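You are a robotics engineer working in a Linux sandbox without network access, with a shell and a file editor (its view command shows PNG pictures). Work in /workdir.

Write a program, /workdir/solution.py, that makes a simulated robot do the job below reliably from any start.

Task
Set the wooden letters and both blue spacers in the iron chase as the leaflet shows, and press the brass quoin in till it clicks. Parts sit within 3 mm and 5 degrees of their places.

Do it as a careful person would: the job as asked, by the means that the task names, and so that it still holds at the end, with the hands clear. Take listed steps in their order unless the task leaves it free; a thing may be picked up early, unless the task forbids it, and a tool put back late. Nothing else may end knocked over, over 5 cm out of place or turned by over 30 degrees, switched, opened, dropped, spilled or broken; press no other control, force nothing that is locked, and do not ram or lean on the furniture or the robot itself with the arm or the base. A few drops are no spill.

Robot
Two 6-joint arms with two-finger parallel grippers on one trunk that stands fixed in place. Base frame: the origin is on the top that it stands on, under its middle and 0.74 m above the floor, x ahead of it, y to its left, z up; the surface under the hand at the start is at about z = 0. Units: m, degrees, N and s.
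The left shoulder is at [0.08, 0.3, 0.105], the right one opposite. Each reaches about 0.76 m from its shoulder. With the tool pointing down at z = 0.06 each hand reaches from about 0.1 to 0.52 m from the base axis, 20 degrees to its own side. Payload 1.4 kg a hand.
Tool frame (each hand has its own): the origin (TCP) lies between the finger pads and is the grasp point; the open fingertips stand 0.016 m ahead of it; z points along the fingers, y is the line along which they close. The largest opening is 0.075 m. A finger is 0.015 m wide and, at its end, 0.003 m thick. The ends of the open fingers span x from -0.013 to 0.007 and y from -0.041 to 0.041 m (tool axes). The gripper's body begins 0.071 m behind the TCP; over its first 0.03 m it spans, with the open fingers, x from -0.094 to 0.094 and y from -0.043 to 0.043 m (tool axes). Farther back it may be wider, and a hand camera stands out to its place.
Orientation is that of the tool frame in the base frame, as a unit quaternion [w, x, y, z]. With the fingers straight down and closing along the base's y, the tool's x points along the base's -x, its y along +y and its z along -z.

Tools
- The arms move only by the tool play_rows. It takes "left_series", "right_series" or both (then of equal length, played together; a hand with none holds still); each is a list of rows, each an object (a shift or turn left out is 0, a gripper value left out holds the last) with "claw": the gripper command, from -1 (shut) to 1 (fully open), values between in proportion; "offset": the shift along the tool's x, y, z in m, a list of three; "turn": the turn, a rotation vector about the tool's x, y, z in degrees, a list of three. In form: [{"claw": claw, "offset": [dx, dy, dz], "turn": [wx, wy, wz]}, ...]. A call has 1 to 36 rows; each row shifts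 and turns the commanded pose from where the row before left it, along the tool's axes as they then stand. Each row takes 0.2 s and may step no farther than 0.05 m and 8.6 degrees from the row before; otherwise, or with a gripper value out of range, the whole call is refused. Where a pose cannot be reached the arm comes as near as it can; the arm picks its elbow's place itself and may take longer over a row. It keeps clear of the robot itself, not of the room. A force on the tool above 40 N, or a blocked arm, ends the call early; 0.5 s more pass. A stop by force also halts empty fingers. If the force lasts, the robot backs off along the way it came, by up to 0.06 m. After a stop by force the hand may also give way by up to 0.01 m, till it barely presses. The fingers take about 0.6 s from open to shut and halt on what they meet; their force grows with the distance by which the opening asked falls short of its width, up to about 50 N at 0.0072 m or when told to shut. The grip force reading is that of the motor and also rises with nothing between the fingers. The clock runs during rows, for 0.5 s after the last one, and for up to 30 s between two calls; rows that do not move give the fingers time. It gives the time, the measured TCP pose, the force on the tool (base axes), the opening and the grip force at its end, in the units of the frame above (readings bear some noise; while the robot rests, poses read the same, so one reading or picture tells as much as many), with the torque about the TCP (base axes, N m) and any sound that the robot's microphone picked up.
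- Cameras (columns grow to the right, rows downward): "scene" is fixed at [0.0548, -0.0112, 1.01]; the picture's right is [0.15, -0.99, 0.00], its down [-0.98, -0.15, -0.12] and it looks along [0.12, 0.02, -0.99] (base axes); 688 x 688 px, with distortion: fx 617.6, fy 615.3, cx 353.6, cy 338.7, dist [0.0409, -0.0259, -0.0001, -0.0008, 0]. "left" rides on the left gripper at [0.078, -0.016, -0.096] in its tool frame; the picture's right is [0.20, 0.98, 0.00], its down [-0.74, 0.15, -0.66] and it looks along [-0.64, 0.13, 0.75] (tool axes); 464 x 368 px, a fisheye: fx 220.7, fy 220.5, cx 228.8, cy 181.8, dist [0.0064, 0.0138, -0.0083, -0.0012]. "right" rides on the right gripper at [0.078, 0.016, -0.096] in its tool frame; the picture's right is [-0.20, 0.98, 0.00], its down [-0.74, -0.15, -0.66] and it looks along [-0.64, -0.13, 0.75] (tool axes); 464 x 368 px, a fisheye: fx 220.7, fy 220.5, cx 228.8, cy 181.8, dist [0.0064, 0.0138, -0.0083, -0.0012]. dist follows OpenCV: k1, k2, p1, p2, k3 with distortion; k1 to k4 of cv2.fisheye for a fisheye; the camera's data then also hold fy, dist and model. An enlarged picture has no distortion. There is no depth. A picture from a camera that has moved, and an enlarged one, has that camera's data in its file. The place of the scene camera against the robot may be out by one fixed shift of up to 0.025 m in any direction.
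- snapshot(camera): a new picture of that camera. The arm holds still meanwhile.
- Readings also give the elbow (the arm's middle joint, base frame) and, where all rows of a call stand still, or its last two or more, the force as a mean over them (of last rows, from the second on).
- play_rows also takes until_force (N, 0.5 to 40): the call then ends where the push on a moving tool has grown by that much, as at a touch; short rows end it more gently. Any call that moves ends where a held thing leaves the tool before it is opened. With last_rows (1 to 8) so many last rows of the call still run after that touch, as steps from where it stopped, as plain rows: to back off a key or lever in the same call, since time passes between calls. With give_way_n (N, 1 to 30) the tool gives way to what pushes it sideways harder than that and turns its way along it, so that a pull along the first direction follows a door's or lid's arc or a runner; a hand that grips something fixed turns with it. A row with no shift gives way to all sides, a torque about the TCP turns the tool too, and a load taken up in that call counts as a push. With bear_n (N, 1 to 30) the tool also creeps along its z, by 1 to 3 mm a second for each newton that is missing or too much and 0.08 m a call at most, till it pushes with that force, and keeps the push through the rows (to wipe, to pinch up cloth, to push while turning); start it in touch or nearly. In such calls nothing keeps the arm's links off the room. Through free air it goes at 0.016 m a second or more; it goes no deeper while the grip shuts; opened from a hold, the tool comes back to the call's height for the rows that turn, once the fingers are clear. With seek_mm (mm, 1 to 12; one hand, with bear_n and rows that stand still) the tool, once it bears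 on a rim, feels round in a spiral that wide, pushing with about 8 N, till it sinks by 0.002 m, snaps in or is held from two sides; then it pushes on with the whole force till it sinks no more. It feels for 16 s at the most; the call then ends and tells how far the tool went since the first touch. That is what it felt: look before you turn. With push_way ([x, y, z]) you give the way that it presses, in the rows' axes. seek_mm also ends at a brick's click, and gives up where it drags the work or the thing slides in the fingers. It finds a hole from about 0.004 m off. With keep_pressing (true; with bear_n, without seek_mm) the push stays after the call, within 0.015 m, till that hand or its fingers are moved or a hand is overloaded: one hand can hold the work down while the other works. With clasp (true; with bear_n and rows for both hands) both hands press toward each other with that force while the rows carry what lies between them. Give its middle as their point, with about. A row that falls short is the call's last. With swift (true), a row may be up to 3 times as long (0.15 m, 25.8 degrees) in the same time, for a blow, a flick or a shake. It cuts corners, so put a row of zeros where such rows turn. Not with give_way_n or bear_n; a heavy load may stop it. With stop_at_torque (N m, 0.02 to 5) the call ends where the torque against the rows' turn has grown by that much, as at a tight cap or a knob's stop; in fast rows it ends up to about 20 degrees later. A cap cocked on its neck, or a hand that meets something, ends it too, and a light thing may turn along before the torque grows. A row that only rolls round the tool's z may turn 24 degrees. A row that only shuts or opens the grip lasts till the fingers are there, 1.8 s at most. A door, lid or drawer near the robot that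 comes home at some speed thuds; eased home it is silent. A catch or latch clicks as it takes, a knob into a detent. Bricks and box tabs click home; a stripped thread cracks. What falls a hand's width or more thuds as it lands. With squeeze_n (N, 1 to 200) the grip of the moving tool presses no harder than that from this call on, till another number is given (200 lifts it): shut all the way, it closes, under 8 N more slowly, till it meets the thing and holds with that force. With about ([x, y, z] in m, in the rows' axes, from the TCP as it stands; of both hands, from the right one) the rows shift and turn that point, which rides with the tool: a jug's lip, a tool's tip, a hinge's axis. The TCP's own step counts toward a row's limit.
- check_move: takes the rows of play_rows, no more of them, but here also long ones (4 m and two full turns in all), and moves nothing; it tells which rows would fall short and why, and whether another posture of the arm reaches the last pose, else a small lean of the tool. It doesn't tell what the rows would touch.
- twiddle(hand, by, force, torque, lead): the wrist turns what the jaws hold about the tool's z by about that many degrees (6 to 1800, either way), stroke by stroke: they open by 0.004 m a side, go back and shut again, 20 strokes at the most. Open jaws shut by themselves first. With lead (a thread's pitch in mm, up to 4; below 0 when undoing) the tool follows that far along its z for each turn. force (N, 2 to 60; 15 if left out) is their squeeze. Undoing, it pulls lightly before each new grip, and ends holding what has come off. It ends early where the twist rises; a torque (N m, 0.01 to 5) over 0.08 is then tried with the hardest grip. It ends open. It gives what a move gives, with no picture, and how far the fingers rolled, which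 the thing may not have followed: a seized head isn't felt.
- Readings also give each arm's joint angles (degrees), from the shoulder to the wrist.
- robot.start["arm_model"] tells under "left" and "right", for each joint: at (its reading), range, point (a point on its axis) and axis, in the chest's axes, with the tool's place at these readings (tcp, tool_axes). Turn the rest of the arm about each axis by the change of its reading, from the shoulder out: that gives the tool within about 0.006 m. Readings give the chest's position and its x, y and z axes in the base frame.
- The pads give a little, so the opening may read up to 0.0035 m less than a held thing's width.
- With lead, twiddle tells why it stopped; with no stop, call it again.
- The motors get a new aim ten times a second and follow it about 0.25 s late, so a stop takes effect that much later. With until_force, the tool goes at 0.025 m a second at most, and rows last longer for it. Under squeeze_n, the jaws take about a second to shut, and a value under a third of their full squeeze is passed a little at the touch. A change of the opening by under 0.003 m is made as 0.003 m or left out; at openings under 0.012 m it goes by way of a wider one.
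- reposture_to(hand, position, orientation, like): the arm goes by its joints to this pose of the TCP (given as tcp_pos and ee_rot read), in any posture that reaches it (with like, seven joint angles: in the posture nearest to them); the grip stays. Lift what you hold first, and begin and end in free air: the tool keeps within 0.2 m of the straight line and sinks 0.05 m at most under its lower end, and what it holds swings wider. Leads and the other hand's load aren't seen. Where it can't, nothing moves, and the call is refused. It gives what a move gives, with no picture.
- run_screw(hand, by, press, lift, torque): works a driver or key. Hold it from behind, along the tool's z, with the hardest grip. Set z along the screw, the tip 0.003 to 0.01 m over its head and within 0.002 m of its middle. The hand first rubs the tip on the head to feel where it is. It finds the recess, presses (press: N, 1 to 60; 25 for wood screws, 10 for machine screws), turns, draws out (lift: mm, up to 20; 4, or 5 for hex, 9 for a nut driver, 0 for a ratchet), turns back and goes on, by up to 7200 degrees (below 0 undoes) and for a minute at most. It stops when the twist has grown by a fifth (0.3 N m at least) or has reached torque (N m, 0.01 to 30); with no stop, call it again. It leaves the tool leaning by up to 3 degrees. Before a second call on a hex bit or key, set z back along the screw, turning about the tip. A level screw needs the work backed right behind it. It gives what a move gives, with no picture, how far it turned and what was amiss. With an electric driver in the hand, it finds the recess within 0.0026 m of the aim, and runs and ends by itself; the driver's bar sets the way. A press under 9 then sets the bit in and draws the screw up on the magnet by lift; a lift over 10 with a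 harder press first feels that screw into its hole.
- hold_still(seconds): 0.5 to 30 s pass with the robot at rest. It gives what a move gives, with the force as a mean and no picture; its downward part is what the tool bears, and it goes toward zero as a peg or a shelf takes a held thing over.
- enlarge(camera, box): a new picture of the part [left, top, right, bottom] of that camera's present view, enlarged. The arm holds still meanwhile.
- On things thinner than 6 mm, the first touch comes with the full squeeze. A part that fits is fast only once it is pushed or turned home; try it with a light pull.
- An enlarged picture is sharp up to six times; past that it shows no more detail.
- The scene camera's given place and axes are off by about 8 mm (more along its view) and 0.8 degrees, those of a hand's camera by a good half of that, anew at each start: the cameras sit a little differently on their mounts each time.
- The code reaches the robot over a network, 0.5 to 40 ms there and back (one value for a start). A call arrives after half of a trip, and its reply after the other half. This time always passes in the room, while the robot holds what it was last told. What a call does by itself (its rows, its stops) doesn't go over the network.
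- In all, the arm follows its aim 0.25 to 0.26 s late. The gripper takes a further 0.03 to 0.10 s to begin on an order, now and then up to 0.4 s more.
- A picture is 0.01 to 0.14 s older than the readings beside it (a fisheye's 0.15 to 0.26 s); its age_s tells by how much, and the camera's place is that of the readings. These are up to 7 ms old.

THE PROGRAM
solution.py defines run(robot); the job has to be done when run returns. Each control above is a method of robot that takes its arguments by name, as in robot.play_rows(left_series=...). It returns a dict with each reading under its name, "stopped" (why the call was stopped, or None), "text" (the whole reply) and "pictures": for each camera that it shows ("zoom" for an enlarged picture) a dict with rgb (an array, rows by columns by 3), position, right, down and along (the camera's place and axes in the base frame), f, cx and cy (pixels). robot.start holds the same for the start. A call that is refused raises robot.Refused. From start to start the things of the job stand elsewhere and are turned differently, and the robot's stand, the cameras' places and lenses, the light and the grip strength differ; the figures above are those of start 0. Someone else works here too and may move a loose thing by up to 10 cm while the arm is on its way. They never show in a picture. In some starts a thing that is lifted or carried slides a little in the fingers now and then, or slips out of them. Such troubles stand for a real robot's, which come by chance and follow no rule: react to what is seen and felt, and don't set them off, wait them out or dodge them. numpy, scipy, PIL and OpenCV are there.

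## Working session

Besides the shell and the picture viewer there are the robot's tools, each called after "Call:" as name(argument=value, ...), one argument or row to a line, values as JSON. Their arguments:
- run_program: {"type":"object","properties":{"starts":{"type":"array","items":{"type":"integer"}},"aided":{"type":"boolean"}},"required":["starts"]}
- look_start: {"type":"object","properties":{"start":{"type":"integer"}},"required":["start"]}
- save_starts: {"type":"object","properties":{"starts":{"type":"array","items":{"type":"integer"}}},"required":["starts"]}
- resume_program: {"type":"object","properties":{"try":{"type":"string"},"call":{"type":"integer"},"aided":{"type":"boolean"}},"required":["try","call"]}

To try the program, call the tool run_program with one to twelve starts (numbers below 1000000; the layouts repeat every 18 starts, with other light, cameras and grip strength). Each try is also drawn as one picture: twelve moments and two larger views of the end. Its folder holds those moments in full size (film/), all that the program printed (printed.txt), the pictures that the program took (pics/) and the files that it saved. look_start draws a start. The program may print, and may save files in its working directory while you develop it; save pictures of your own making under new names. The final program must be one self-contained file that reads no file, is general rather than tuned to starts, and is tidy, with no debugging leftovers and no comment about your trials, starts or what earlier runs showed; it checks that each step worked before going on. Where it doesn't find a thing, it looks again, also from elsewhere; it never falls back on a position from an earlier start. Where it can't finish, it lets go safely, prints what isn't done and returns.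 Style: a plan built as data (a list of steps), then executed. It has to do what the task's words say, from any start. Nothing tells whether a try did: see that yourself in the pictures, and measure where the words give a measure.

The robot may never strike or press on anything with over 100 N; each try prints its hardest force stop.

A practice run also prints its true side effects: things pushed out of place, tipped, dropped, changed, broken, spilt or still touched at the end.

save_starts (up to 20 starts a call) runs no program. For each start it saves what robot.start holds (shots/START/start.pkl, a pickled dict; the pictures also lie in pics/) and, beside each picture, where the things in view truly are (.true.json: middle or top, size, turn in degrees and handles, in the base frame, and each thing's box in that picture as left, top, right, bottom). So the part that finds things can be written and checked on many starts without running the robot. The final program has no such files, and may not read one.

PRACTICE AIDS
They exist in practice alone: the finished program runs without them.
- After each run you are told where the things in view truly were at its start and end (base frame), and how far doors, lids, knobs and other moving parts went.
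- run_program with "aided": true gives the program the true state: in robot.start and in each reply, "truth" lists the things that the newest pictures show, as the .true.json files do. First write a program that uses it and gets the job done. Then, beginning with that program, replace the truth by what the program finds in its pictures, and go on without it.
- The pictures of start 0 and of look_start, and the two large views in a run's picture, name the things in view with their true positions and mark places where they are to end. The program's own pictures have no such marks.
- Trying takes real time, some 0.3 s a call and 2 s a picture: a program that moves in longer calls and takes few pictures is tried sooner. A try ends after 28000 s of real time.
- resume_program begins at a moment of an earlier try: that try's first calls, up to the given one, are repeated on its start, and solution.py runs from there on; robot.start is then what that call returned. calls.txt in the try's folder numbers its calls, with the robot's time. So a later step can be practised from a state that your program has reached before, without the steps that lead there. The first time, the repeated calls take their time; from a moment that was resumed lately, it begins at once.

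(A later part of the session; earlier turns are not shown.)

```bash
cd /workdir && cat src/e_bench.py
```

```text
# ------------------------------------------------------------------ the map of the bench

CELL = 2 * MM
GRID = np.mgrid[-0.02:0.68:CELL, -0.54:0.54:CELL].transpose(1, 2, 0)
CLUTTER_HEIGHT = 0.038
ON_TABLE = np.array([2 * MM, 2 * MM, 0, 0, 0, 4 * DEG])                 # the doubt about a part's pose
FALLEN = np.array([3 * MM, 3 * MM, 7 * MM, 12 * DEG, 12 * DEG, 5 * DEG])
BETWEEN_PICTURES = np.array([1.2 * MM, 1.2 * MM, 0, 0, 0, 0])


def disc(diameter):
    cells = int(diameter / CELL) | 1
    return cv2.getStructuringElement(cv2.MORPH_ELLIPSE, (cells, cells))


def grown(mask, by):
    return cv2.dilate(mask.astype(np.uint8), disc(2 * by)) > 0


def distance_to(mask):
    return cv2.distanceTransform(np.uint8(~mask), cv2.DIST_L2, 5) * CELL


def look_up(chart, points):
    cells = np.clip(np.round((points[:, :2] - GRID[0, 0]) / CELL), 0, np.subtract(chart.shape, 1))
    return chart[tuple(cells.astype(int).T)]


class TopView:
    """A picture drawn anew as seen from straight above, with what is not bare table in it."""

    def __init__(self, shot):
        self.shot, view = shot, shot.view
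        points = apply(inv(shot.camera), np.c_[GRID.reshape(-1, 2), np.full(GRID[..., 0].size, BODY / 2)])
        uv = view.project(points).reshape(GRID.shape)
        self.seen = view.covers(points).reshape(GRID.shape[:2])
        middle = self.seen & (np.abs(GRID - (0.25, 0)) < (0.2, 0.25)).all(2)
        cues, light = sample(view.cues, uv), sample(view.rgb, uv).max(2) + np.float32(1)
        self.cues, self.bright = cues - np.median(cues[middle], 0), light / np.median(light[middle])
        warmth = self.seen * self.cues[..., WARM]
        self.warm, self.blue = (warmth > 0.14) | self.seen & (self.cues[..., RED] > 0.12), warmth < -0.6
        self.lines = self.seen * cv2.morphologyEx(self.bright, cv2.MORPH_BLACKHAT, disc(10 * MM))
        self.cluttered = (self.lines > 0.15) | self.warm | (warmth < -0.11) | self.seen & (self.bright < 0.62)

    def outline(self, corners):
        """The cells that a convex thing covers."""
        eye, mask = self.shot.camera[:3, 3], np.zeros(self.seen.shape, np.uint8)
        points = eye + (corners - eye) * (BODY / 2 - eye[2]) / (corners - eye)[:, 2:]
        cells = np.round((points[:, :2] - GRID[0, 0]) / CELL)[:, ::-1].astype(np.int32)
        return cv2.fillConvexPoly(mask, cv2.convexHull(cells), 1) > 0

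    def covered(self, parts, margin):
        return grown(sum((self.outline(part.corners) for part in parts), np.zeros(self.seen.shape)) > 0, margin)

    def patches(self, skipped):
        """Patches in the colours of the parts, nearest first, each with the kinds it may be."""
        found = []
        for mask, kinds in (self.blue, ["spacer"]), (self.warm, ["quoin", *GLYPHS]):
            mask = cv2.morphologyEx(np.uint8(mask & ~skipped), cv2.MORPH_CLOSE, disc(10 * MM))
            count, labels = cv2.connectedComponents(cv2.morphologyEx(mask, cv2.MORPH_OPEN, disc(6 * MM)))
            found += [(GRID[labels == i], kinds) for i in range(1, count)]
        found = [(cells, kinds) for cells, kinds in found if 140e-6 < len(cells) * CELL ** 2 < 5000e-6]
        return sorted(found, key=lambda patch: patch[0][:, 0].mean())

    def chases(self):
        """Patches that are long and dark with light table round them, fitted as the chase, best first."""
        dark = np.float32(np.clip(2.5 * (0.95 - self.bright), 0, 1) * self.seen)
        offsets = np.mgrid[-0.15:0.151:CELL, -0.15:0.151:CELL].transpose(1, 2, 0)
        yaws, scores, found = np.arange(-180, 0, 5) * DEG, [], []
        for yaw in yaws:
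            beyond = (np.abs(offsets @ flat(0, 0, yaw)[:2, :2]) - CHASE_HALF).max(2)
            inside, ring = beyond < 0, (beyond > 2 * MM) & (beyond < 20 * MM)
            scores.append(cv2.filter2D(dark, -1, inside / inside.sum() - ring / ring.sum()).ravel())
        score, yaw, cells = np.max(scores, 0), yaws[np.argmax(scores, 0)], GRID.reshape(-1, 2)
        for _ in range(8):
            best = score.argmax()
            guess = Part("chase", flat(*cells[best], yaw[best]))
            found.append(fit_part(guess, [6 * MM, 6 * MM, 0, 0, 0, 3 * DEG], self.shot))
            score[norm(cells - cells[best], axis=1) < 0.08] = -1
        return sorted(found, key=lambda chase: -chase.match)


def identify(shot, cells, ways):
    """Fits parts that lie in these ways to a patch of table."""
    radius = np.clip(np.ptp(cells, axis=0).max() / 2 - 16 * MM, 4.5 * MM, 30 * MM)
    return [fit_part(sweep(shot, way.set_on(*cells.mean(0)), radius), ON_TABLE, shot) for way in ways]


def rating(part):
    return part.match + part.paint + 0.1 * part.pose[2, 2]


def rated_singly(part, shots):
    """The part with the mean of its marks in each picture, as the pictures disagree a little about its place."""
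    seen = [fit_part(part, BETWEEN_PICTURES, shot) for shot in shots]
    paints = [one.paint for one in seen if one.paint]
    return Part(part.kind, part.pose, np.mean([one.match for one in seen]), np.mean(paints or 0))


def ink(part, shots):
    """Above 0 where a letter is redder than its block; this shows even where it is too dim for its edges to."""
    shape, excess = part.shape, []
    for shot in shots:
        edges = shape.edges[shot.shows(shape)]
        if part.kind in GLYPHS and 10 < edges.painted.sum() < len(edges) - 5:
            red = sample(shot.view.cues, shot.pixels(edges.at - 2 * MM * edges.out))[:, RED]
            excess.append(red[edges.painted].mean() - np.median(red[~edges.painted]))
    return np.clip(3 * np.array(excess) - 0.18, -0.4, 0.4).mean() if excess else 0


class Bench:
    """What stands where. The map's frame is the base frame as the scene camera sees it."""

    def __init__(self, robot):
        self.robot = robot
        self.lift = 0.0         # how much higher the scene camera is than it says
        self.chase = None
        self.row = []           # the parts that have been set in the chase
        self.loose = []
        self.odd = []           # guesses at patches that need a closer look, each with its picture
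        self.doubted = []       # places where a hand did not see the part that it came for
        self.foreign = np.ones(GRID.shape[:2], bool)    # cells of other things in the parts' colours
        self.top = self.to_clutter = self.to_leaflet = None

    @property
    def surveyed(self):
        return self.to_leaflet is not None

    @property
    def parts(self):
        return self.row + self.loose

    @property
    def things(self):
        return [self.chase, *self.parts]

    @property
    def next_is_missing(self):
        return len(self.row) < len(ROW) and all(part.kind != ROW[len(self.row)] for part in self.loose)

    def lacks(self, kind):
        return sum(part.kind == kind for part in self.parts) < ROW.count(kind)

    # the chase

    def along(self, T):
        """Where along the chase a pose lies."""
        return (inv(self.chase.pose) @ T)[0, 3]

    def row_end(self):
        return self.along(self.row[-1].pose) + WIDTHS[self.row[-1].kind] / 2 if self.row else -WELL_HALF[0]

    def seats(self, kind, x):
        """The poses that a part may have in the chase at x."""
        return [self.chase.pose @ flat(x, 0, turn, FLOOR) for turn in ([0] if kind in ONE_WAY else [0, np.pi])]

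    def on_chase(self, part):
        return (np.abs(apply(inv(self.chase.pose), part.corners)[:, :2]) < CHASE_HALF).all(1).any()

    # pictures from above

    def overview(self):
        view = View(self.robot.snapshot(camera="scene")["pictures"]["scene"])
        self.top = TopView(Shot(view, raised(view.given, self.lift)))

    def zoom(self, points):
        """An enlarged scene picture round the points."""
        uv, size = self.top.shot.pixels(points), self.top.shot.view.size
        half = int(max(np.ptp(uv, axis=0).max() / 2 + 8, size.min() / 12 + 1))
        u, v = np.clip((uv.min(0) + uv.max(0)) / 2, half, size - half).astype(int).tolist()
        reply = self.robot.enlarge(camera="scene", box=[u - half, v - half, u + half, v + half])
        view = View(reply["pictures"]["zoom"])
        return Shot(view, raised(view.given, self.lift))

    def find_chase(self):
        """Its known size also tells how high the scene camera is. Its front rail bears a label."""
        self.overview()
        for guess in self.top.chases()[:3]:
            shot = self.zoom(apply(guess.pose, np.c_[rectangle(0.15, 0.04), np.zeros(4)]))
            chase = fit_part(guess, [4 * MM, 4 * MM, 15 * MM, 0, 0, 2 * DEG], shot)
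            if chase.match > 0.55:
                break
        else:
            raise Trouble("the chase was not found")
        label = np.mgrid[-0.015:0.015:0.5 * MM, 0.022:0.027:0.5 * MM, RIM:1].reshape(3, -1).T
        back, front = (sample(shot.view.cues, shot.pixels(apply(chase.pose, label * (1, side, 1))))[:, LIGHT].std()
                       for side in (1, -1))
        self.lift -= chase.pose[2, 3]
        self.chase = Part("chase", flat(*chase.pose[:2, 3], yaw_of(chase.pose) + np.pi * (back > 2 * front)))
        self.top = None

    def survey(self):
        """Looks the table over. Parts round which nothing has changed are taken to be where they were."""
        before = self.top
        self.overview()
        top = self.top
        if before:
            changed = np.abs(cv2.GaussianBlur(top.cues - before.cues, (0, 0), 1)[..., RED:]).max(2) > 0.08
            self.loose = [part for part in self.loose if not (changed & top.seen & top.outline(part.corners)).any()]
        self.check_row()
        self.scan(top, self.zoom)
        if not self.odd:
            self.take_in(top, self.zoom, ~self.foreign)
        if not self.surveyed:
            self.foreign = grown((top.warm | top.blue) & ~top.covered(self.parts, 10 * MM), 4 * MM)
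        self.map_clutter()

    def check_row(self):
        """Measures the row anew. It ends before the first part that is not in its place."""
        if self.row:
            shot = self.zoom(np.vstack([part.corners for part in self.row]))
            seen = [fit_part(part, ON_TABLE, shot.behind(t for t in (self.chase, *self.row) if t is not part))
                    for part in self.row]
            self.row = []
            self.loose += [part for part in seen if part.match > 0.4 and part.paint >= 0]
        self.extend_row()

    def extend_row(self):
        """Parts that stand in the chase, next after the row and the right way round, belong to it."""
        for part in sorted(self.loose, key=lambda part: self.along(part.pose)):
            x = self.along(part.pose)
            if [part.kind] == ROW[len(self.row):][:1] and x - WIDTHS[part.kind] / 2 < self.row_end() + 10 * MM:
                for seat in self.seats(part.kind, x):
                    if (np.abs(gap(seat, part.pose)) < [2 * MM, 2 * MM, 3 * MM, *[5 * DEG] * 3]).all():
                        self.loose.remove(part)
                        self.row.append(replace(part, pose=seat))

    # parts that are lacking

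    def patches(self, top, skipped):
        """The patches that may be lacking parts."""
        for cells, kinds in top.patches(skipped | top.covered(self.parts, 2 * MM)):
            if kinds := list(filter(self.lacks, kinds)):
                yield cells, kinds, np.c_[cells.mean(0) + rectangle(0.035, 0.035), np.zeros(4)]

    def take_in(self, top, closer, skipped, fallen=False):
        """Takes in the parts that stand on the open table. closer(points) gives a picture round the points.
        A spacer has no paint to show that it stands, so where parts may have fallen it is tried lying too."""
        found = []
        for cells, kinds, around in self.patches(top, skipped):
            ways = rests("spacer")[:3] if fallen and "spacer" in kinds else [rests(kind)[0] for kind in kinds]
            found += [part for part in identify(closer(around), cells, ways)
                      if part.paint >= 0 and not self.on_chase(part)
                      and all(norm(part.centre - place) > 10 * MM for place in self.doubted)]
            self.enter(found, 0.85)
        self.enter(found, 0.5)

    def apart(self, part):
        core = np.vstack([part.centre, part.centre + 0.65 * (part.corners - part.centre)])
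        return distance(core, [solid for other in self.parts for solid in other.shape.solids]) > 0

    def enter(self, found, least):
        """Takes in the parts that match at least so well, best first, where no other one is."""
        for part in sorted(found, key=rating, reverse=True):
            if part.match > least and self.apart(part) and self.lacks(part.kind):
                self.loose.append(part)

    def scan(self, top, closer):
        """Takes in what has newly turned up in a picture, and notes as odd what one picture can't settle."""
        skipped = self.foreign | (self.surveyed and self.to_leaflet == 0)
        self.take_in(top, closer, skipped, fallen=True)
        self.odd = []
        for cells, kinds, around in self.patches(top, skipped):
            shot = closer(around).behind(self.things)
            self.odd.append((shot, identify(shot, cells, [way for kind in kinds for way in rests(kind)[:3]])))

    def examine(self, guesses, shots):
        """Fits guesses, each every way round, to pictures from several sides, and takes in the best."""
        found, floor = [], FLOOR * self.on_chase(max(guesses, key=rating))
        for guess in guesses:
            guess = guess.set_on(*guess.centre[:2], floor)
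            guess = max(guess, sweep(shots[-1], guess, 15 * MM), key=lambda part: rated_singly(part, shots).match)
            for flip, roll in [(0, 0)] if guess.kind == "spacer" else product(YAWS[::6], YAWS[::3]):
                part = guess.turned((flip, 0, 0)).turned((0, roll, 0))
                found.append(fit_part(part.set_on(*guess.centre[:2], floor), FALLEN, *shots))
        found = [part for part in found if part.corners[:, 2].min() > -4 * MM and self.apart(part)] or found
        best = max((rated_singly(part, shots) for part in found), key=lambda part: rating(part) + ink(part, shots))
        if np.abs(best.pose[2, :3]).max() > np.cos(10 * DEG):       # it leans on nothing
            best = best.squared(UP)
            on_table = best.corners[:, 2].min() < 3 * MM
            best = fit_part(best.set_on(*best.centre[:2]) if on_table else best, ON_TABLE, *shots)
        self.enter([rated_singly(best, shots)], 0.3)
        self.extend_row()

    # what is in the way

    def map_clutter(self):
        """Notes how far each cell is from things that are no part of the job, and from the leaflets."""
        top = self.top
        rest = ~top.covered(self.parts, 10 * MM) & ~grown(top.outline(self.chase.shape.edges.at), 12 * MM)
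        self.to_clutter = distance_to(top.cluttered & rest)
        if not self.surveyed:
            ink = (top.lines > 0.08) & rest & (np.abs(GRID[..., 0] - self.chase.pose[0, 3] - 0.26) < 0.12)
            _, labels, boxes, _ = cv2.connectedComponentsWithStats(np.uint8(grown(ink, 6 * MM)))
            leaflets = np.zeros(rest.shape, np.uint8)
            for label in 1 + np.flatnonzero(boxes[1:, 2:4].max(1) * CELL > 0.11):
                cv2.fillConvexPoly(leaflets, cv2.convexHull(cv2.findNonZero(np.uint8(ink & (labels == label)))), 1)
            self.to_leaflet = distance_to(np.cumsum(leaflets, 0) > 0)

    def leeway(self, points):
        """How far the points stay from clutter, and from the leaflets, which lean back by 30 degrees."""
        clutter = np.maximum(look_up(self.to_clutter, points) - 2 * MM, points[:, 2] - CLUTTER_HEIGHT)
        leaflet = look_up(self.to_leaflet, points - np.outer(points[:, 2], (0.58, 0, 0)))
        return clutter.min(), leaflet.min()
```

```bash
cd /workdir && cat src/c_vision.py && cat dev/t25.py && cat dev/z_debug.py
```

```text
# ------------------------------------------------------------------ fitting shapes to pictures

BLEED = 0.6     # a colour spreads into a darker neighbour by so many pixels for each e-fold of brightness


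def sample(image, uv):
    """The image's values at pixel positions of any shape (..., 2)."""
    points = uv.reshape(-1, 2).astype(np.float32)
    padded = np.zeros((-(-len(points) // 1024) * 1024, 2), np.float32)
    padded[:len(points)] = points
    values = cv2.remap(image, padded.reshape(-1, 1024, 2), None, cv2.INTER_LINEAR,
                       borderMode=cv2.BORDER_REPLICATE)
    return values.reshape(len(padded), -1)[:len(points)].reshape(*uv.shape[:-1], -1)


class View:
    """One picture, with its lens and its colour cues."""

    def __init__(self, picture):
        self.picture = picture
        self.rgb = np.ascontiguousarray(picture["rgb"])
        self.size = np.array(self.rgb.shape[1::-1])
        self.f = np.array([picture["f"], picture.get("fy", picture["f"])])
        self.centre = np.array([picture["cx"], picture["cy"]])
        axes = np.column_stack([picture[axis] for axis in ("right", "down", "along")])
        self.given = pose(picture["position"], Rotation.from_matrix(axes).as_matrix())
        soft = cv2.GaussianBlur(self.rgb.astype(np.float32), (0, 0), 0.7) + 12
        r, g, b = np.log(soft).transpose(2, 0, 1)
        grey = soft.mean(2)
        self.cues = np.dstack([grey / cv2.GaussianBlur(grey, (0, 0), 12), r - 1.6 * g + 0.6 * b, r - b])
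        self.slopes = {}

    def project(self, points):
        """Pixels of points in the camera's frame."""
        xy, z = points[:, :2], np.maximum(points[:, 2:], 1e-4)
        model, k = self.picture.get("model"), self.picture.get("dist")
        if model == "fisheye":
            r = np.maximum(norm(xy, axis=1, keepdims=True), 1e-9)
            angle = np.arctan2(r, z)
            xy = xy / r * angle * np.polyval([*k[::-1], 1], angle ** 2)
        elif model:
            r2 = np.minimum(np.square(xy / z).sum(1, keepdims=True), 1)
            xy = xy / z * np.polyval([k[4], k[1], k[0], 1], r2)
        else:
            xy = xy / z
        return xy * self.f + self.centre

    def covers(self, points, margin=4):
        uv = self.project(points)
        return (((uv > margin) & (uv < self.size - 1 - margin)).all(1)
                & (points[:, 2] > 0.52 * norm(points, axis=1)))

    def slope(self, blur):
        """Steps in each cue across columns and rows, as seen under a blur."""
        if blur not in self.slopes:
            soft = cv2.GaussianBlur(self.cues, (0, 0), blur)
            self.slopes[blur] = [np.dstack(np.gradient(soft[..., cue])[::-1]) * np.float32(2.5 * blur + 1)
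                                 for cue in range(3)]
        return self.slopes[blur]


def hidden(points, eye, solids):
    """Which of the points have one of the solids between them and the eye."""
    blocked = np.zeros(len(points), bool)
    for solid in solids:
        rate = (points - eye) @ solid[:, :3].T
        t = (solid[:, 3] - solid[:, :3] @ eye) / np.where(np.abs(rate) < 1e-12, 1e-12, rate)
        enter = np.where(rate < 0, t, 0).max(1)
        blocked |= enter < np.where(rate < 0, 1, t).min(1, initial=1)
    return blocked


@dataclass
class Shot:
    """A picture, the pose of its camera, and the solids that may hide things from it."""
    view: View
    camera: np.ndarray
    solids: tuple = ()

    def behind(self, things):
        return replace(self, solids=(*self.solids, *(solid for thing in things for solid in thing.shape.solids)))

    def pixels(self, points):
        return self.view.project(apply(inv(self.camera), points))

    def shows(self, shape):
        """Which of the shape's edge points are paint or silhouette that the camera can see."""
        edges, eye = shape.edges, self.camera[:3, 3]
        ray = eye - edges.at
        ray /= norm(ray, axis=1, keepdims=True)
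        a, b = (edges.face_a * ray).sum(1), (edges.face_b * ray).sum(1)
        seen = np.where(edges.painted, a > 0.25, a * b < 0) & self.view.covers(apply(inv(self.camera), edges.at))
        beside = edges.at[seen] + edges.out[seen] * 0.7 * MM + ray[seen] * MM
        seen[seen] = ~hidden(beside, eye, [*shape.solids, *self.solids])
        return seen


@dataclass
class Sight:
    """Edges that a picture should show. place(x) takes them into its camera's frame."""
    view: View
    edges: Edges
    place: callable

    def linearised(self, x):
        """Pixels of the edge points, their outward normals, weights and change with each number."""
        view, edges, T = self.view, self.edges, self.place(x)
        uv = view.project(apply(T, edges.at))
        along = view.project(apply(T, edges.at + edges.step)) - uv
        length = np.maximum(norm(along, axis=1), 1e-6)
        normal = along[:, ::-1] * [1, -1] / length[:, None]
        outward = view.project(apply(T, edges.at + edges.out * 1e-4)) - uv
        normal *= np.sign((normal * outward).sum(1))[:, None]
        change = np.stack([(view.project(apply(self.place(x + d), edges.at)) - uv) / 1e-5
                           for d in np.eye(len(x)) * 1e-5], 2)
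        return uv, normal, np.minimum(length / 3, 1), change

    def doubt(self, x, cov):
        """By how many pixels the edges may be off."""
        _, normal, _, change = self.linearised(x)
        across = np.einsum("nu,nuk->nk", normal, change)
        return np.sqrt(np.einsum("nk,kl,nl->n", across, cov, across).mean())

    def scores(self, x, steps, blur):
        """How well the edges lie on those of the blurred picture after each of many steps from x."""
        edges, (uv, normal, weight, change) = self.edges, self.linearised(x)
        slope, score = self.view.slope(int(np.clip(2 ** round(np.log2(blur)), 1, 8))), np.zeros(len(steps))
        for cue in np.unique(edges.cue):
            k = edges.cue == cue
            found = sample(slope[cue], uv[k] + np.moveaxis(change[k] @ steps.T, 2, 0))
            score += np.clip(-(found * normal[k]).sum(2) / edges.contrast[k], -0.2, 1) @ weight[k]
        return score / weight.sum()

    def measure(self, x, reach):
        """For each edge point: how many pixels off the picture has its edge, how clear that is,
        the point's weight, and how it moves across its edge with each number."""
        edges, (uv, normal, weight, change) = self.edges, self.linearised(x)
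        each, offsets = np.arange(len(edges)), np.arange(-2 * reach - 2, 2 * reach + 2.5) / 2
        profiles = sample(self.view.cues, uv[:, None] + normal[:, None] * offsets[:, None])
        profile, light = profiles[each, :, edges.cue], profiles[..., LIGHT]
        step = (profile[:, :-4] - profile[:, 4:]) * 1.5 / edges.contrast[:, None]
        offsets = offsets[2:-2]
        peak = (step[:, 1:-1] >= step[:, :-2]) & (step[:, 1:-1] > step[:, 2:])
        appeal = peak * np.clip(step[:, 1:-1], 0, 2) * np.exp(-(offsets[1:-1] / reach) ** 2)
        k = appeal.argmax(1) + 1
        before, top, after = step[each, k - 1], step[each, k], step[each, k + 1]
        found = offsets[k] + np.clip(0.25 * (after - before) / np.maximum(2 * top - before - after, 1e-6), -1, 1)
        found -= BLEED * np.log(light[each, k - 1] / light[each, k + 5]) * (edges.cue != LIGHT)
        strength = np.clip((top - 0.25) / 0.5, 0, 1) * (appeal.max(1) > 0)
        return found, strength, weight, np.einsum("nu,nuk->nk", normal, change)


@dataclass
class Fit:
    x: np.ndarray
    cov: np.ndarray
    match: float = 0.0      # the share of the edges that lie on edges of the pictures
    paint: float = 0.0      # above 0 where paint shows as it should, below 0 where it is missing


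def search(sights, cov, count=1500):
    """Finds the edges from far off: ever tighter random guesses on ever sharper pictures."""
    rng = np.random.default_rng(0)
    sights = [replace(sight, edges=sight.edges[rng.permutation(len(sight.edges))[:220]]) for sight in sights]
    x, scatter, information = np.zeros(len(cov)), cov * 1.5, np.linalg.inv(cov)
    for _ in range(9):
        doubts = [sight.doubt(x, scatter) for sight in sights]
        if max(doubts) < 1.2:
            break
        steps = rng.multivariate_normal(x * 0, scatter, count, check_valid="ignore")
        steps[0] = 0
        guesses = x + steps
        score = np.mean([sight.scores(x, steps, doubt / 3) for sight, doubt in zip(sights, doubts)], 0)
        score -= 0.004 * np.einsum("gk,kl,gl->g", guesses, information, guesses)
        best = guesses[np.argsort(-score)[:count // 50]]
        x = best[0]
        scatter = (best - x).T @ (best - x) / len(best) * 0.7 + 0.03 * scatter
    return x


def refine(sights, cov, x):
    """Draws the edges onto the nearest ones in the pictures, paying no heed to stray points."""
    prior = np.linalg.inv(cov)
    for reach in 6, 4, 3, 2, 1.5, 1.5:
        found, strength, weight, across = map(np.concatenate, zip(*(sight.measure(x, reach) for sight in sights)))
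        dx = x * 0
        for _ in range(4):
            weighted = across.T * (weight * strength / (1 + ((found - across @ dx) / (0.5 * reach)) ** 2) ** 2)
            information = weighted @ across + prior
            dx = np.linalg.solve(information, weighted @ found - prior @ x)
        x = x + dx
    match = strength * (np.abs(found - across @ dx) < 1)
    painted = weight * np.concatenate([sight.edges.painted for sight in sights])
    return Fit(x, np.linalg.inv(information), match @ weight / weight.sum(),
               (match - 0.5) @ painted / (painted.sum() + 3))


def fit(sights_at, cov):
    """Fits numbers x, whose prior is (0, cov), to pictures. sights_at(x) tells what these should show."""
    result = Fit(np.zeros(len(cov)), cov)
    for rough in True, False:
        sights = [sight for sight in sights_at(result.x) if len(sight.edges) >= 8]
        if not sights:
            return Fit(result.x * 0, cov)
        result = refine(sights, cov, search(sights, cov) if rough else result.x)
    return result


def fit_part(part, sigmas, *shots):
    """The part with its shift and turn fitted, along the axes it is given in."""
    shape, centre = SHAPES[part.kind], pose(part.centre)
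    free = np.diag(sigmas)[:, np.nonzero(sigmas)[0]]

    def placed(camera, x):
        return inv(camera) @ centre @ nudge(free @ x) @ inv(centre) @ part.pose

    def sights_at(x):
        moved = shape.moved(placed(np.eye(4), x))
        return [Sight(shot.view, shape.edges[shot.shows(moved)], partial(placed, shot.camera)) for shot in shots]

    result = fit(sights_at, np.eye(free.shape[1]))
    return Part(part.kind, placed(np.eye(4), result.x), result.match, result.paint)


def sweep(shot, part, radius):
    """Tries a part at every yaw near its place. Gives it as it fits best."""
    shape, centre, best = SHAPES[part.kind], pose(part.centre), (-1.0, part)
    shifts = np.mgrid[-radius:radius + 1e-6:1.5 * MM, -radius:radius + 1e-6:1.5 * MM].reshape(2, -1).T
    blur = shot.view.f[0] * MM / norm(shot.camera[:3, 3] - part.centre)
    for yaw in np.arange(0, 360 if part.kind in ONE_WAY and part.upright else 180, 7.5) * DEG:
        T = centre @ flat(0, 0, yaw) @ inv(centre) @ part.pose
        edges = shape.edges[shot.shows(shape.moved(T))]
        if len(edges) > 20:
            sight = Sight(shot.view, edges, lambda x: inv(shot.camera) @ pose((*x, 0)) @ T)
            score = sight.scores(np.zeros(2), shifts, blur)
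            if score.max() > best[0]:
                best = score.max(), Part(part.kind, pose((*shifts[score.argmax()], 0)) @ T)
    return best[1]
exec(open('/workdir/dev/lib.py').read())
rec=load(sys.argv[1]);ims=[overlay(rec,int(p)) for p in sys.argv[2:]]
sheet(ims,min(3,len(ims)))


# ---- development hooks
import time, pickle, traceback
def wrap(a): return (a+np.pi)%(2*np.pi)-np.pi
np.set_printoptions(precision=2,suppress=True,linewidth=200)
U6=np.r_[[1000]*3,[1/DEG]*3];DBG=dict(n=0,pic=0,t=0,last=None,truth=None,job=None,shift=np.zeros(3))
REC=dict(glides=[],looks=[],zooms=[],held=[],calls=[])
Part.middle=property(lambda s:s.corners.mean(0))
_fit=fit
def fit(*a):
    r=DBG['fit']=_fit(*a);return r
def _kind(name): return 'spacer' if 'spacer' in name else 'quoin' if 'quoin' in name else name[7].upper() if 'letter' in name else None
def say(*a): print(f"[{DBG['n']:3d} {DBG['t']:5.1f} p{DBG['pic']}]",*a,file=LOG,flush=True)
LOG=open("dbg.txt","w")
class Spy:
    def __init__(s,r): s._r=r;s.start=r.start;s.Refused=r.Refused
    def __getattr__(s,name):
        def call(**k):
            try:r=getattr(s._r,name)(**k)
            except s.Refused as e:
                say('REFUSED',name,e);raise
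            if name=='check_move':
                DBG['n']+=1
                if 'every row' not in r['text']:say('CHECK',r['text'][:30],r['text'][r['text'].find('('):][:70])
                return r
            DBG['n']+=1;DBG['t']=r.get('time_s',DBG['t']);DBG['last']=r
            if name in('snapshot','enlarge'):
                DBG['pic']+=1
                if 'truth' in r:DBG['truth']=r['truth']
            else:REC['calls'].append((DBG['n'],name,{a:b for a,b in r.items() if a not in('pictures','text','truth')}))
            odd=[l for l in r['text'].split('\n') if not l.startswith(('time_s','left_','right_','chest','left joints','right joints'))]
            if name not in('snapshot','enlarge') and (odd or r['stopped']):say('NOTE',name,r['stopped'],odd,)
            return r
        return call
def wrapm(cls,name,after=None,before=None):
    old=getattr(cls,name)
    def new(s,*a,**k):
        b=before(s,*a,**k) if before else None
        r=old(s,*a,**k)
        if after:after(s,r,b,*a,**k)
        return r
    setattr(cls,name,new)
def _truths():
    t=DBG['truth'];t=t['things'] if isinstance(t,dict) else t
    return [x for x in t or [] if _kind(x['name'])]
def _true(p):
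    c=[x for x in _truths() if _kind(x['name'])==p.kind]
    if not c:return ''
    x=min(c,key=lambda x:norm(p.middle-DBG['shift']-x['centre']))
    return f"TRUE err {(p.middle-DBG['shift']-x['centre'])*1000} yaw {wrap(2*(yaw_of(p.pose)-x['yaw']*DEG))/2/DEG:.1f} tilt {x['tilt']}"
def _meta(v):return {k:x for k,x in v.picture.items() if k!='rgb'}
def _pl(ps):return [(p.kind,p.pose.copy()) for p in ps]
def _loc(s,r,b,things,*a,**k):
    view=r.view;r=DBG['fit'].match
    say('  locate',s.side[0],round(r,2),gap(b[0],s.tool)*U6)
    REC['looks'].append(dict(n=DBG['n'],pic=DBG['pic'],meta=_meta(view),side=s.side,mount=s.mount,tool=s.tool,tool0=b[0],errors0=b[1],cov0=b[2],links=s.links,opening=s.opening,held=s.held and _pl([s.held])[0],things=_pl(things),truth=_truths(),match=r,shift=DBG['shift']))
wrapm(Arm,'look',_loc,lambda s,*a,**k:(s.tool,s.errors,s.cov))
wrapm(Arm,'glide',lambda s,r,b,q,*a,**k:REC['glides'].append(dict(n=DBG['n'],side=s.side,q=q,links0=b[0],motors0=b[1],aim0=b[2],aim=s.aim,motors=s.motors,F=r[s.side+'_contact_force'],M=r[s.side+'_moment'],pace=a,read=s.read)),lambda s,*a,**k:(s.links,s.motors,s.aim))
wrapm(Arm,'go',lambda s,r,b,g,*a,**k:say('  go',s.side[0],g[:3,3]*1000,'miss',gap(g,s.tool)*U6,'F',r[s.side+'_contact_force']))
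wrapm(Arm,'open',lambda s,r,b,w:say('  open',round(w*1000,1),s.opening*1000,DBG['last'][s.side+'_grip_force']))
def _held(s,r,b,arm,*a,**k):
    r=arm.tool@arm.held.pose;T=inv(s.bench.chase.pose)@r;say('  held',arm.held.kind,round(arm.held.match,2),'slid',gap(b,arm.held.pose)*U6,'in chase',T[:3,3]*1000,rotvec(T@flat(0,0,-np.pi*round(yaw_of(T)/np.pi)))/DEG,_true(Part(arm.held.kind,r)))
wrapm(Compositor,'see_held',_held,lambda s,arm,*a,**k:arm.held.pose)
wrapm(Compositor,'see',lambda s,r,b,arm,p,*a,**k:say('  see',p.kind,gap(b,p.pose)*U6),lambda s,arm,p,*a,**k:p.pose)
def _move(s,m,b):
    i=len(s.bench.row);say('PLAN',i,m.part.kind,'direct' if m.into_chase else 'stopover',m.arm.side,'cost',round(m.cost,2),round(m.grip.cost,2),'w',round(m.grip.width*1000),'from',m.part.pose[:3,3]*1000,round(yaw_of(m.part.pose)/DEG),'to',m.goal[:3,3]*1000,round(yaw_of(m.goal)/DEG),'up',m.part.pose[2,:3].round(1),m.goal[2,:3].round(1),'t',round(time.time()-b,1))
wrapm(Planner,'next_move',_move,lambda s:time.time())
wrapm(Planner,'route',lambda s,r,b,*a:r and say('  via',len(r)))
wrapm(Arm,'push',lambda s,r,b,d:say('  push',s.side[0],d*1000,'F',r[s.side+'_contact_force']))
wrapm(Bench,'zoom',lambda s,r,b,*a:REC['zooms'].append(dict(n=DBG['n'],pic=DBG['pic'],meta=_meta(r.view),camera=r.camera,things=_pl(s.things) if s.chase else [],truth=_truths())))
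wrapm(Bench,'overview',lambda s,r,b,*a:(DBG.update(all=_truths()),REC['zooms'].append(dict(n=DBG['n'],pic=DBG['pic'],meta=_meta(s.top.shot.view),camera=s.top.shot.camera,things=_pl(s.things) if s.chase else [],truth=_truths(),overview=True))))
def _survey(s,r,b,*a,**k):
    say('SURVEY loose',[(p.kind,round(float(p.match),2)) for p in s.loose],'odd',[[(g.kind,round(float(rating(g)),2)) for g in o[1]] for o in s.odd]);say('  row',[(p.kind,round(float(p.match),2),*((inv(s.chase.pose)@p.pose)[:2,3]*1000-[-108.9+1000*(sum(WIDTHS[k] for k in ROW[:i])+WIDTHS[p.kind]/2),0]).round(1).tolist()) for i,p in enumerate(s.row)])
    T=DBG.get('all')
    if T and not DBG['shift'].any():
        d=[p.middle-x['centre'] for p in s.loose for x in T if _kind(x['name'])==p.kind and norm(p.middle-x['centre'])<0.05 and norm(p.middle-s.chase.pose[:3,3])<0.2]
        DBG['shift']=np.r_[np.median(d,0)[:2],0];say('shift',DBG['shift']*1000,'chase',s.chase.pose[:3,3]*1000,yaw_of(s.chase.pose)/DEG)
    if T:
        odd=[(x['name'],x['centre'],x['yaw'],x['tilt']) for x in T if x['tilt'] or not any(p.kind==_kind(x['name']) and norm(p.middle-DBG['shift']-x['centre'])<0.008 for p in s.things[1:])]
        if odd:say('  UNSEEN',odd)
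wrapm(Bench,'survey',_survey)
def _exam(s,r,b,guesses,shots):
    say('EXAMINE',len(shots),[(p.kind,round(float(p.match),2),round(float(p.paint),2),p.pose[2,:3].round(2).tolist(),_true(p)) for p in s.parts if p not in b])
    REC.setdefault('exams',[]).append(dict(n=DBG['n'],guesses=_pl(guesses),shots=[(x.view.picture,x.camera,x.solids) for x in shots],truth=_truths(),shift=DBG['shift'],chase=s.chase.pose))
wrapm(Bench,'examine',_exam,lambda s,*a:s.parts)
#INJECT
_Trouble_init=Trouble.__init__
def _ti(s,*a): _Trouble_init(s,*a);say('TROUBLE',*a)
Trouble.__init__=_ti
_run=run
def run(robot):
    t=time.time()
    try:_run(Spy(robot))
    except Exception:print(traceback.format_exc());say(traceback.format_exc())
    import resource;say('END',round(time.time()-t),round(time.process_time()),'MB',resource.getrusage(0).ru_maxrss>>10)
    pickle.dump(REC,open('rec.pkl','wb'))
```

```bash
cd /workdir && python3 dev/t25.py 040_start30 101 102 103 104 105 106; ls runs/040_start30; grep -n -B8 -A14 "pic 104\| 104 " runs/040_start30/dbg.txt | head -80
```

```text
calls.txt
dbg.txt
film
film.png
pics
printed.txt
rec.pkl
solution.py
```

View /workdir/pics/a.png

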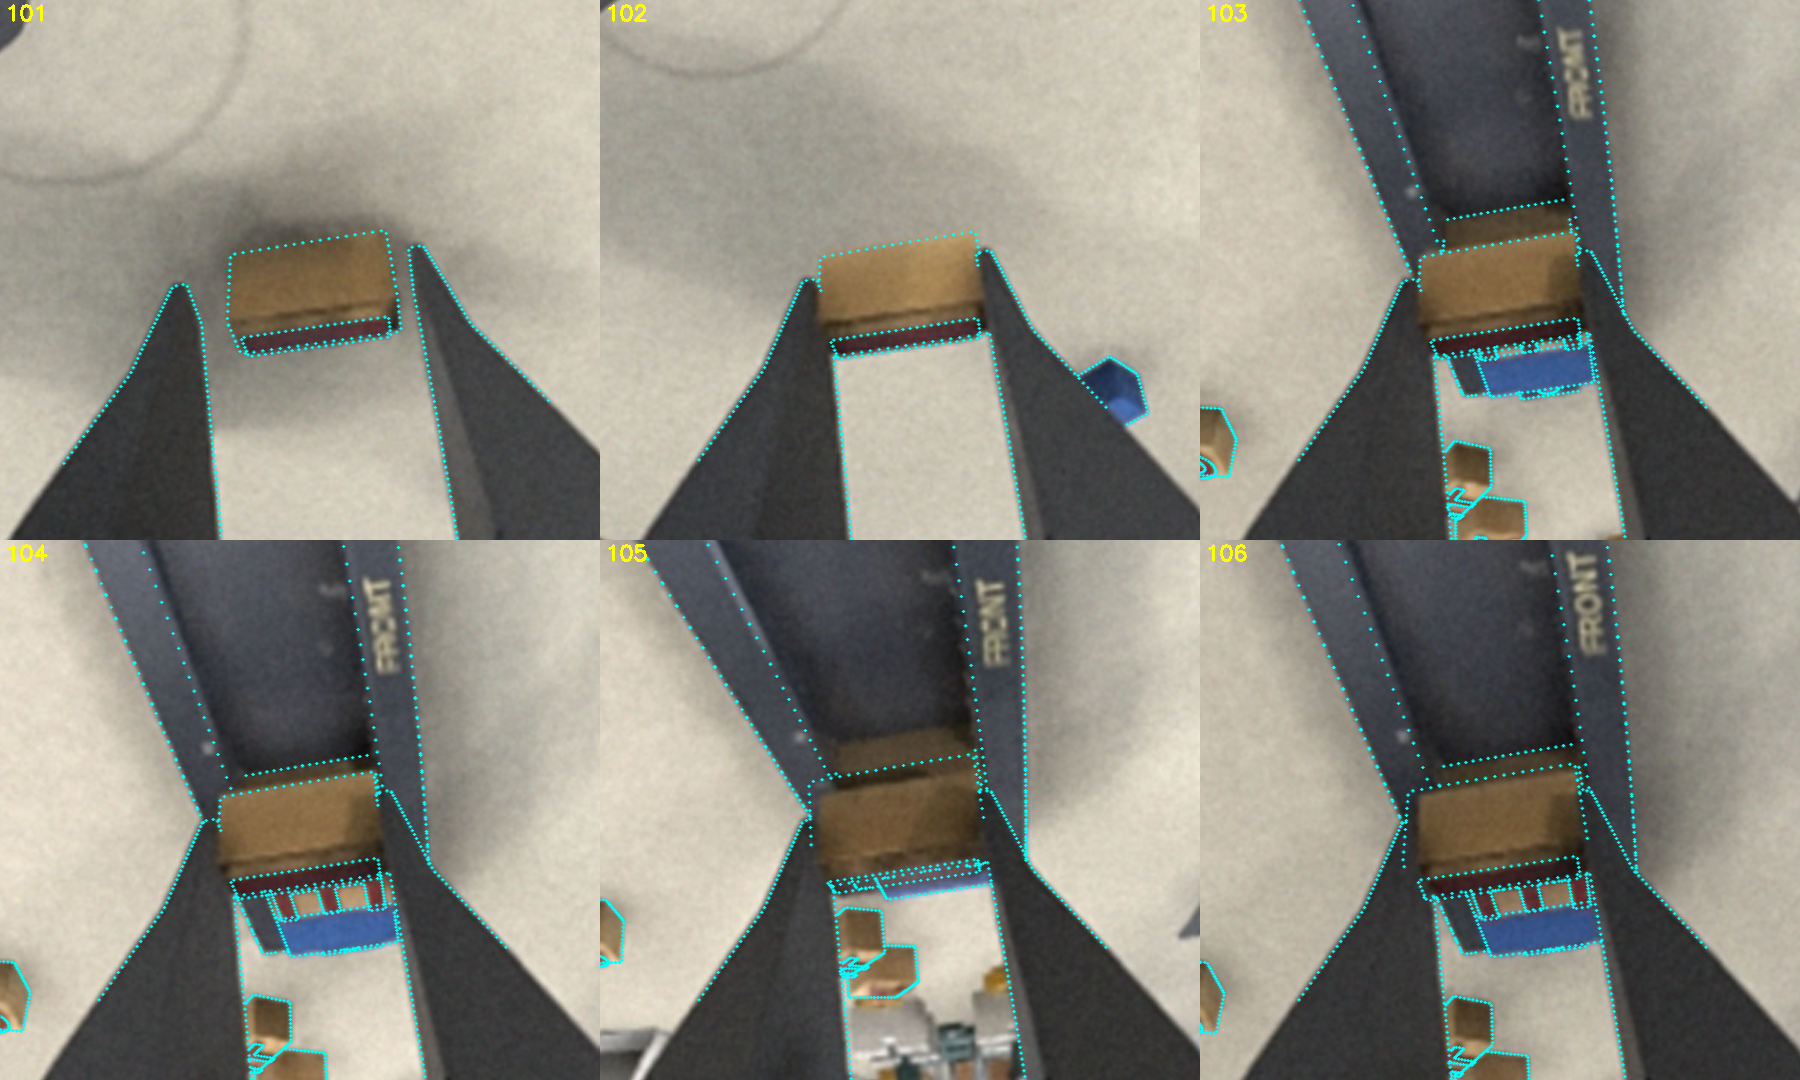

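```bash
cd /workdir && grep -n "p9[6-9]\]\|p10[0-9]\]" runs/040_start30/dbg.txt | cut -c1-220; cat dev/lib.py
```

```text
193:[250 326.4 p96]   locate l 0.79 [ 0.6  -0.76  0.02 -0.17 -0.14  0.01]
194:[250 326.4 p96]   held L 1.0 slid [0. 0. 0. 0. 0. 0.] in chase [-54.82  -0.22   7.37] [-0.78  0.71  0.03] TRUE err [-0.71 -1.52 -0.23] yaw 1.4 tilt 1
195:[251 328.1 p96]   go l [223.62 146.3   33.7 ] miss [ 0.14 -0.25  0.21 -0.04 -0.02 -0.01] F [1.2, -0.6, 0.3]
196:[252 329.2 p96]   open 48.0 47.9 0.1
197:[253 331.3 p96]   go l [223.66 146.08  73.  ] miss [ 0.2  -0.45 -0.04  0.06  0.07 -0.48] F [0.7, 0.4, -1.7]
198:[258 339.0 p98] SURVEY loose [('I', 0.87), ('F', 0.93), ('R', 0.87), ('G', 0.93), ('A', 0.8), ('quoin', 0.7), ('spacer', 0.65)] odd []
199:[258 339.0 p98]   row [('spacer', 0.95, 0.6, 0.0), ('E', 0.91, 0.5, 0.0), ('L', 0.76, 0.8, 0.0)]
200:[258 339.0 p98] PLAN 3 I direct right cost 3.54 0.56 w 36 from [ 172.12 -178.95    0.  ] 164 to [223.65 122.77   6.  ] -90 up [0. 0. 1.] [0. 0. 1.] t 3.4
201:[259 343.7 p98]   open 48.0 48.5 0.1
202:[263 354.9 p98]   go r [ 167.8  -177.71   73.  ] miss [-1.86 -3.24  0.42  0.12  0.16  0.33] F [2.1, 1.2, 1.3]
203:[264 354.9 p99]   locate r 0.74 [-0.08  1.42  0.29  0.35 -0.03 -0.03]
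204:[264 354.9 p99]   see I [ 0.06 -0.11  0.    0.    0.    0.44]
205:[265 357.4 p99]   go r [ 167.85 -177.85   44.61] miss [-2.54 -2.71 -2.09 -0.16  0.73 -0.24] F [0.1, 0.3, 1.7]
206:[266 357.4 p100]   locate r 0.71 [0.   0.64 0.16 0.13 0.05 0.06]
207:[266 357.4 p100]   see I [-0.02 -0.07  0.    0.    0.   -0.18]
208:[267 359.6 p100]   go r [ 167.84 -177.91   28.61] miss [-1.89 -1.85 -0.99 -0.11  0.8   0.15] F [-0.5, -0.1, 0.8]
209:[268 359.6 p101]   locate r 0.73 [-0.15  0.17  0.19  0.01  0.04  0.15]
210:[268 359.6 p101]   see I [-0.14  0.09  0.    0.    0.   -0.01]
211:[269 360.9 p101]   open 0 34.8 56.7
212:[270 363.2 p101]   go r [ 165.97 -179.71   73.  ] miss [-0.66 -2.32 -0.75 -0.1  -0.01 -0.29] F [-0.1, 0.6, -2.5]
213:[271 363.2 p102]   locate r 0.6 [ 0.62  0.23  0.12  0.04 -0.18 -0.  ]
214:[271 363.2 p102]   held I 1.0 slid [0. 0. 0. 0. 0. 0.] in chase [272.07 -54.45  45.04] [-0.14 -0.38 74.14] TRUE err [ 2.27 -1.58 -0.56] yaw 0.6 tilt 0
215:[273 367.9 p102]   go r [223.7  116.53  73.  ] miss [-1.35 -1.17 -0.26 -0.52 -0.04 -0.09] F [-1.3, -6.0, -1.0]
216:[274 367.9 p103]   locate r 0.76 [ 0.68 -2.07 -2.15 -0.62  0.05 -0.  ]
217:[274 367.9 p103]   held I 1.0 slid [0. 0. 0. 0. 0. 0.] in chase [-29.45  -0.69  43.14] [-0.02 -1.13 -0.09] TRUE err [-1.15 -2.53  1.54] yaw 0.3 tilt 2
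218:[275 370.2 p103]   go r [223.7  116.53  59.74] miss [-0.33 -1.51 -0.18 -0.73 -0.02 -0.07] F [1.4, 2.2, 1.4]
219:[276 370.2 p104]   locate r 0.78 [ 0.03  0.68  0.54  0.14 -0.09  0.07]
220:[276 370.2 p104]   held I 0.55 slid [ 8.1   0.   -3.62  0.   16.3   0.  ] in chase [-23.48  -0.25  34.76] [  0.11 -16.89  -0.02] TRUE err [-0.72 -7.41  2.66] yaw 0.4 tilt 1
221:[277 372.7 p104]   go r [223.69 117.94  57.59] miss [ 0.53 -1.89 -1.9  -0.72  0.04 -0.08] F [2.0, 3.5, 0.8]
222:[278 372.7 p105]   locate r 0.79 [ 0.51 -1.63 -0.75 -0.33 -0.01  0.08]
223:[278 372.7 p105]   held I 0.41 slid [ -1.22   0.    -4.31  -0.   -16.77  -0.  ] in chase [-28.39   1.01  34.08] [-0.03 15.72 -0.  ] TRUE err [ -0.42 -11.88   5.06] yaw 0.4 tilt 15
224:[279 375.2 p105]   go r [223.63 125.    53.28] miss [ 0.98 -0.91  2.76  0.03 -0.25 -0.3 ] F [-1.4, -4.9, 0.8]
225:[280 375.2 p106]   locate r 0.78 [ 0.02 -0.53 -0.93 -0.21 -0.02  0.04]
226:[280 375.2 p106]   held I 0.41 slid [0. 0. 0. 0. 0. 0.] in chase [-31.71   1.07  34.24] [ 0.27 -0.17 -0.25] TRUE err [ -0.46 -10.45   7.64] yaw 1.2 tilt 1
227:[281 377.5 p106]   go r [223.63 125.    39.28] miss [ 0.62 -2.23 13.9   0.68 -0.58 -0.25] F [0.0, 1.9, 9.2]
228:[282 377.5 p107]   locate r 0.77 [ 0.01  0.39  1.06  0.12 -0.13  0.  ]
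229:[282 377.5 p107]   held I 0.41 slid [0. 0. 0. 0. 0. 0.] in chase [-31.66   0.86  33.32] [ 0.71  0.8  -0.25] TRUE err [ -0.76 -10.69   6.72] yaw 1.2 tilt 0
230:[283 379.9 p107]   go r [223.63 125.    39.28] miss [ 0.32 -1.39 15.22  0.93 -0.58 -0.23] F [-0.2, -3.1, 6.8]
231:[284 379.9 p108]   locate r 0.78 [ 0.21 -0.24  0.09 -0.04 -0.03 -0.03]
232:[284 379.9 p108]   held I 0.41 slid [0. 0. 0. 0. 0. 0.] in chase [-31.91   0.73  33.68] [ 0.62  0.88 -0.26] TRUE err [ -0.87 -10.45   7.08] yaw 1.2 tilt 0
233:[285 382.2 p108]   go r [223.63 125.    39.28] miss [ 0.95 -0.62 15.68  0.71 -0.55 -0.11] F [-2.0, -5.3, 11.7]
234:[286 382.2 p109]   locate r 0.76 [-0.15 -0.66 -0.47 -0.19  0.05  0.01]
235:[286 382.2 p109]   held I 0.41 slid [0. 0. 0. 0. 0. 0.] in chase [-32.12   0.98  33.59] [ 0.5   0.52 -0.09] TRUE err [ -0.61 -10.17   6.99] yaw 0.3 tilt 0
236:[287 384.5 p109]   go r [223.63 125.    39.28] miss [ 0.8  -1.11 15.01  0.19 -0.35 -0.1 ] F [-2.6, -6.5, 11.3]
import glob,pickle,time,sys
for f in sorted(glob.glob('/workdir/src/[a-y]_*.py')): exec(compile(open(f).read(),f,'exec'))
Part.middle=property(lambda s:s.corners.mean(0))
np.set_printoptions(precision=2,suppress=True,linewidth=170)
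def draw(view,edges,T,match=None,scale=2,im=None):
    if im is None: im=cv2.resize(view.rgb,None,fx=scale,fy=scale,interpolation=cv2.INTER_CUBIC)
    if len(edges)==0: return im
    uv=(view.project(apply(T,edges.at))+0.5)*scale-0.5
    for i,p in enumerate(uv):
        col=(0,255,255) if match is None else (0,255,0) if match[i]>0.5 else (255,0,255)
        if np.abs(p).max()<1e4: cv2.circle(im,(int(p[0]*8),int(p[1]*8)),8,col,-1,cv2.LINE_AA,3)
    return im
def sheet(ims,cols,name='pics/a.png',size=None):
    if size: ims=[cv2.resize(i,size,interpolation=cv2.INTER_AREA) for i in ims]
    ims=list(ims)+[ims[0]*0]*(-len(ims)%cols)
    cv2.imwrite(name,np.vstack([np.hstack(ims[i:i+cols]) for i in range(0,len(ims),cols)])[...,::-1])
def kind_of(name): return 'spacer' if 'spacer' in name else 'quoin' if 'quoin' in name else name[7].upper() if 'letter' in name else None
def rpose(r,h):
    q=r[h+'_ee_rot']; return pose(r[h+'_tcp_pos'],Rotation.from_quat([*q[1:],q[0]]).as_matrix())
def plot(x,y,title='',xr=None,yr=None,c=None,size=(250,200),hl=()):
    im=np.full((size[1],size[0],3),255,np.uint8);x=np.asarray(x);y=np.asarray(y)
    xr=xr or (x.min(),x.max());yr=yr or (y.min(),y.max())
    P=lambda a,b:(int((a-xr[0])/(xr[1]-xr[0]+1e-9)*(size[0]-1)),int((yr[1]-b)/(yr[1]-yr[0]+1e-9)*(size[1]-1)))
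    cv2.line(im,P(0,yr[0]),P(0,yr[1]),(180,)*3);cv2.line(im,P(xr[0],0),P(xr[1],0),(180,)*3)
    for h in hl:cv2.line(im,P(xr[0],h),P(xr[1],h),(255,170,170))
    for i,(a,b) in enumerate(zip(x,y)):
        t=0 if c is None else (c[i]-min(c))/(np.ptp(c)+1e-9);cv2.circle(im,P(a,b),2,(int(255*t),60,int(255*(1-t))),-1)
    cv2.putText(im,title,(3,12),0,0.4,(0,0,0));cv2.rectangle(im,(0,0),size,(0,0,0));return im
def load(run):
    rec=pickle.load(open(f'/workdir/runs/{run}/rec.pkl','rb'))
    rec['files']=[None]+[f for f in sorted(glob.glob(f'/workdir/runs/{run}/pics/*.png')) if '/000_' not in f]
    return rec
def view_of(rec,e): return View(dict(e['meta'],rgb=cv2.imread(rec['files'][e['pic']])[...,::-1]))
def overlay(rec,pic,scale=3,crop=True):
    e=[l for l in rec['looks'] if l['pic']==pic][0];v=view_of(rec,e);cam=e['tool']@e['mount']
    sh=sum((Part(*t).shape for t in e['things']),NOTHING)+gripper_shape(e['opening']).moved(e['tool'])
    if e['held']:sh+=Part(e['held'][0],e['tool']@e['held'][1]).shape
    im=draw(v,sh.edges[Shot(v,cam).shows(sh)],inv(cam),scale=scale)
    im=im[70*scale:250*scale,130*scale:330*scale].copy() if crop else im
    cv2.putText(im,str(pic),(5,20),0,0.7,(255,255,0),2);return im
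class Fake:
    Refused=Exception
    def __init__(s,n): s.start=pickle.load(open(f'/workdir/shots/{n%18}/start.pkl','rb'))
def state(run,n):
    """planner as it stood at call n"""
    rec=load(run);job=Compositor(Fake(int(run.split('start')[1])));b=job.bench
    ov=[z for z in rec['zooms'] if z.get('overview')]
    def setup(z,things):
        b.chase=Part(*things[0]);ps=[Part(*t) for t in things[1:]];b.row=[];b.loose=ps;b.extend_row()
        b.top=TopView(Shot(view_of(rec,z),z['camera']));b.map_clutter()
    setup(ov[1],rec['looks'][0]['things'])
    nxt=[l for l in rec['looks'] if l['n']>n][0]
    setup([z for z in ov if z['n']<=n][-1],nxt['things'])
    for arm in job.arms:
        l=[l for l in rec['looks'] if l['side']==arm.side and l['n']<=n][-1];arm.errors=l['errors0'];arm.mount=l['mount']
    return job
def wrap(a): return (a+np.pi)%(2*np.pi)-np.pi
```

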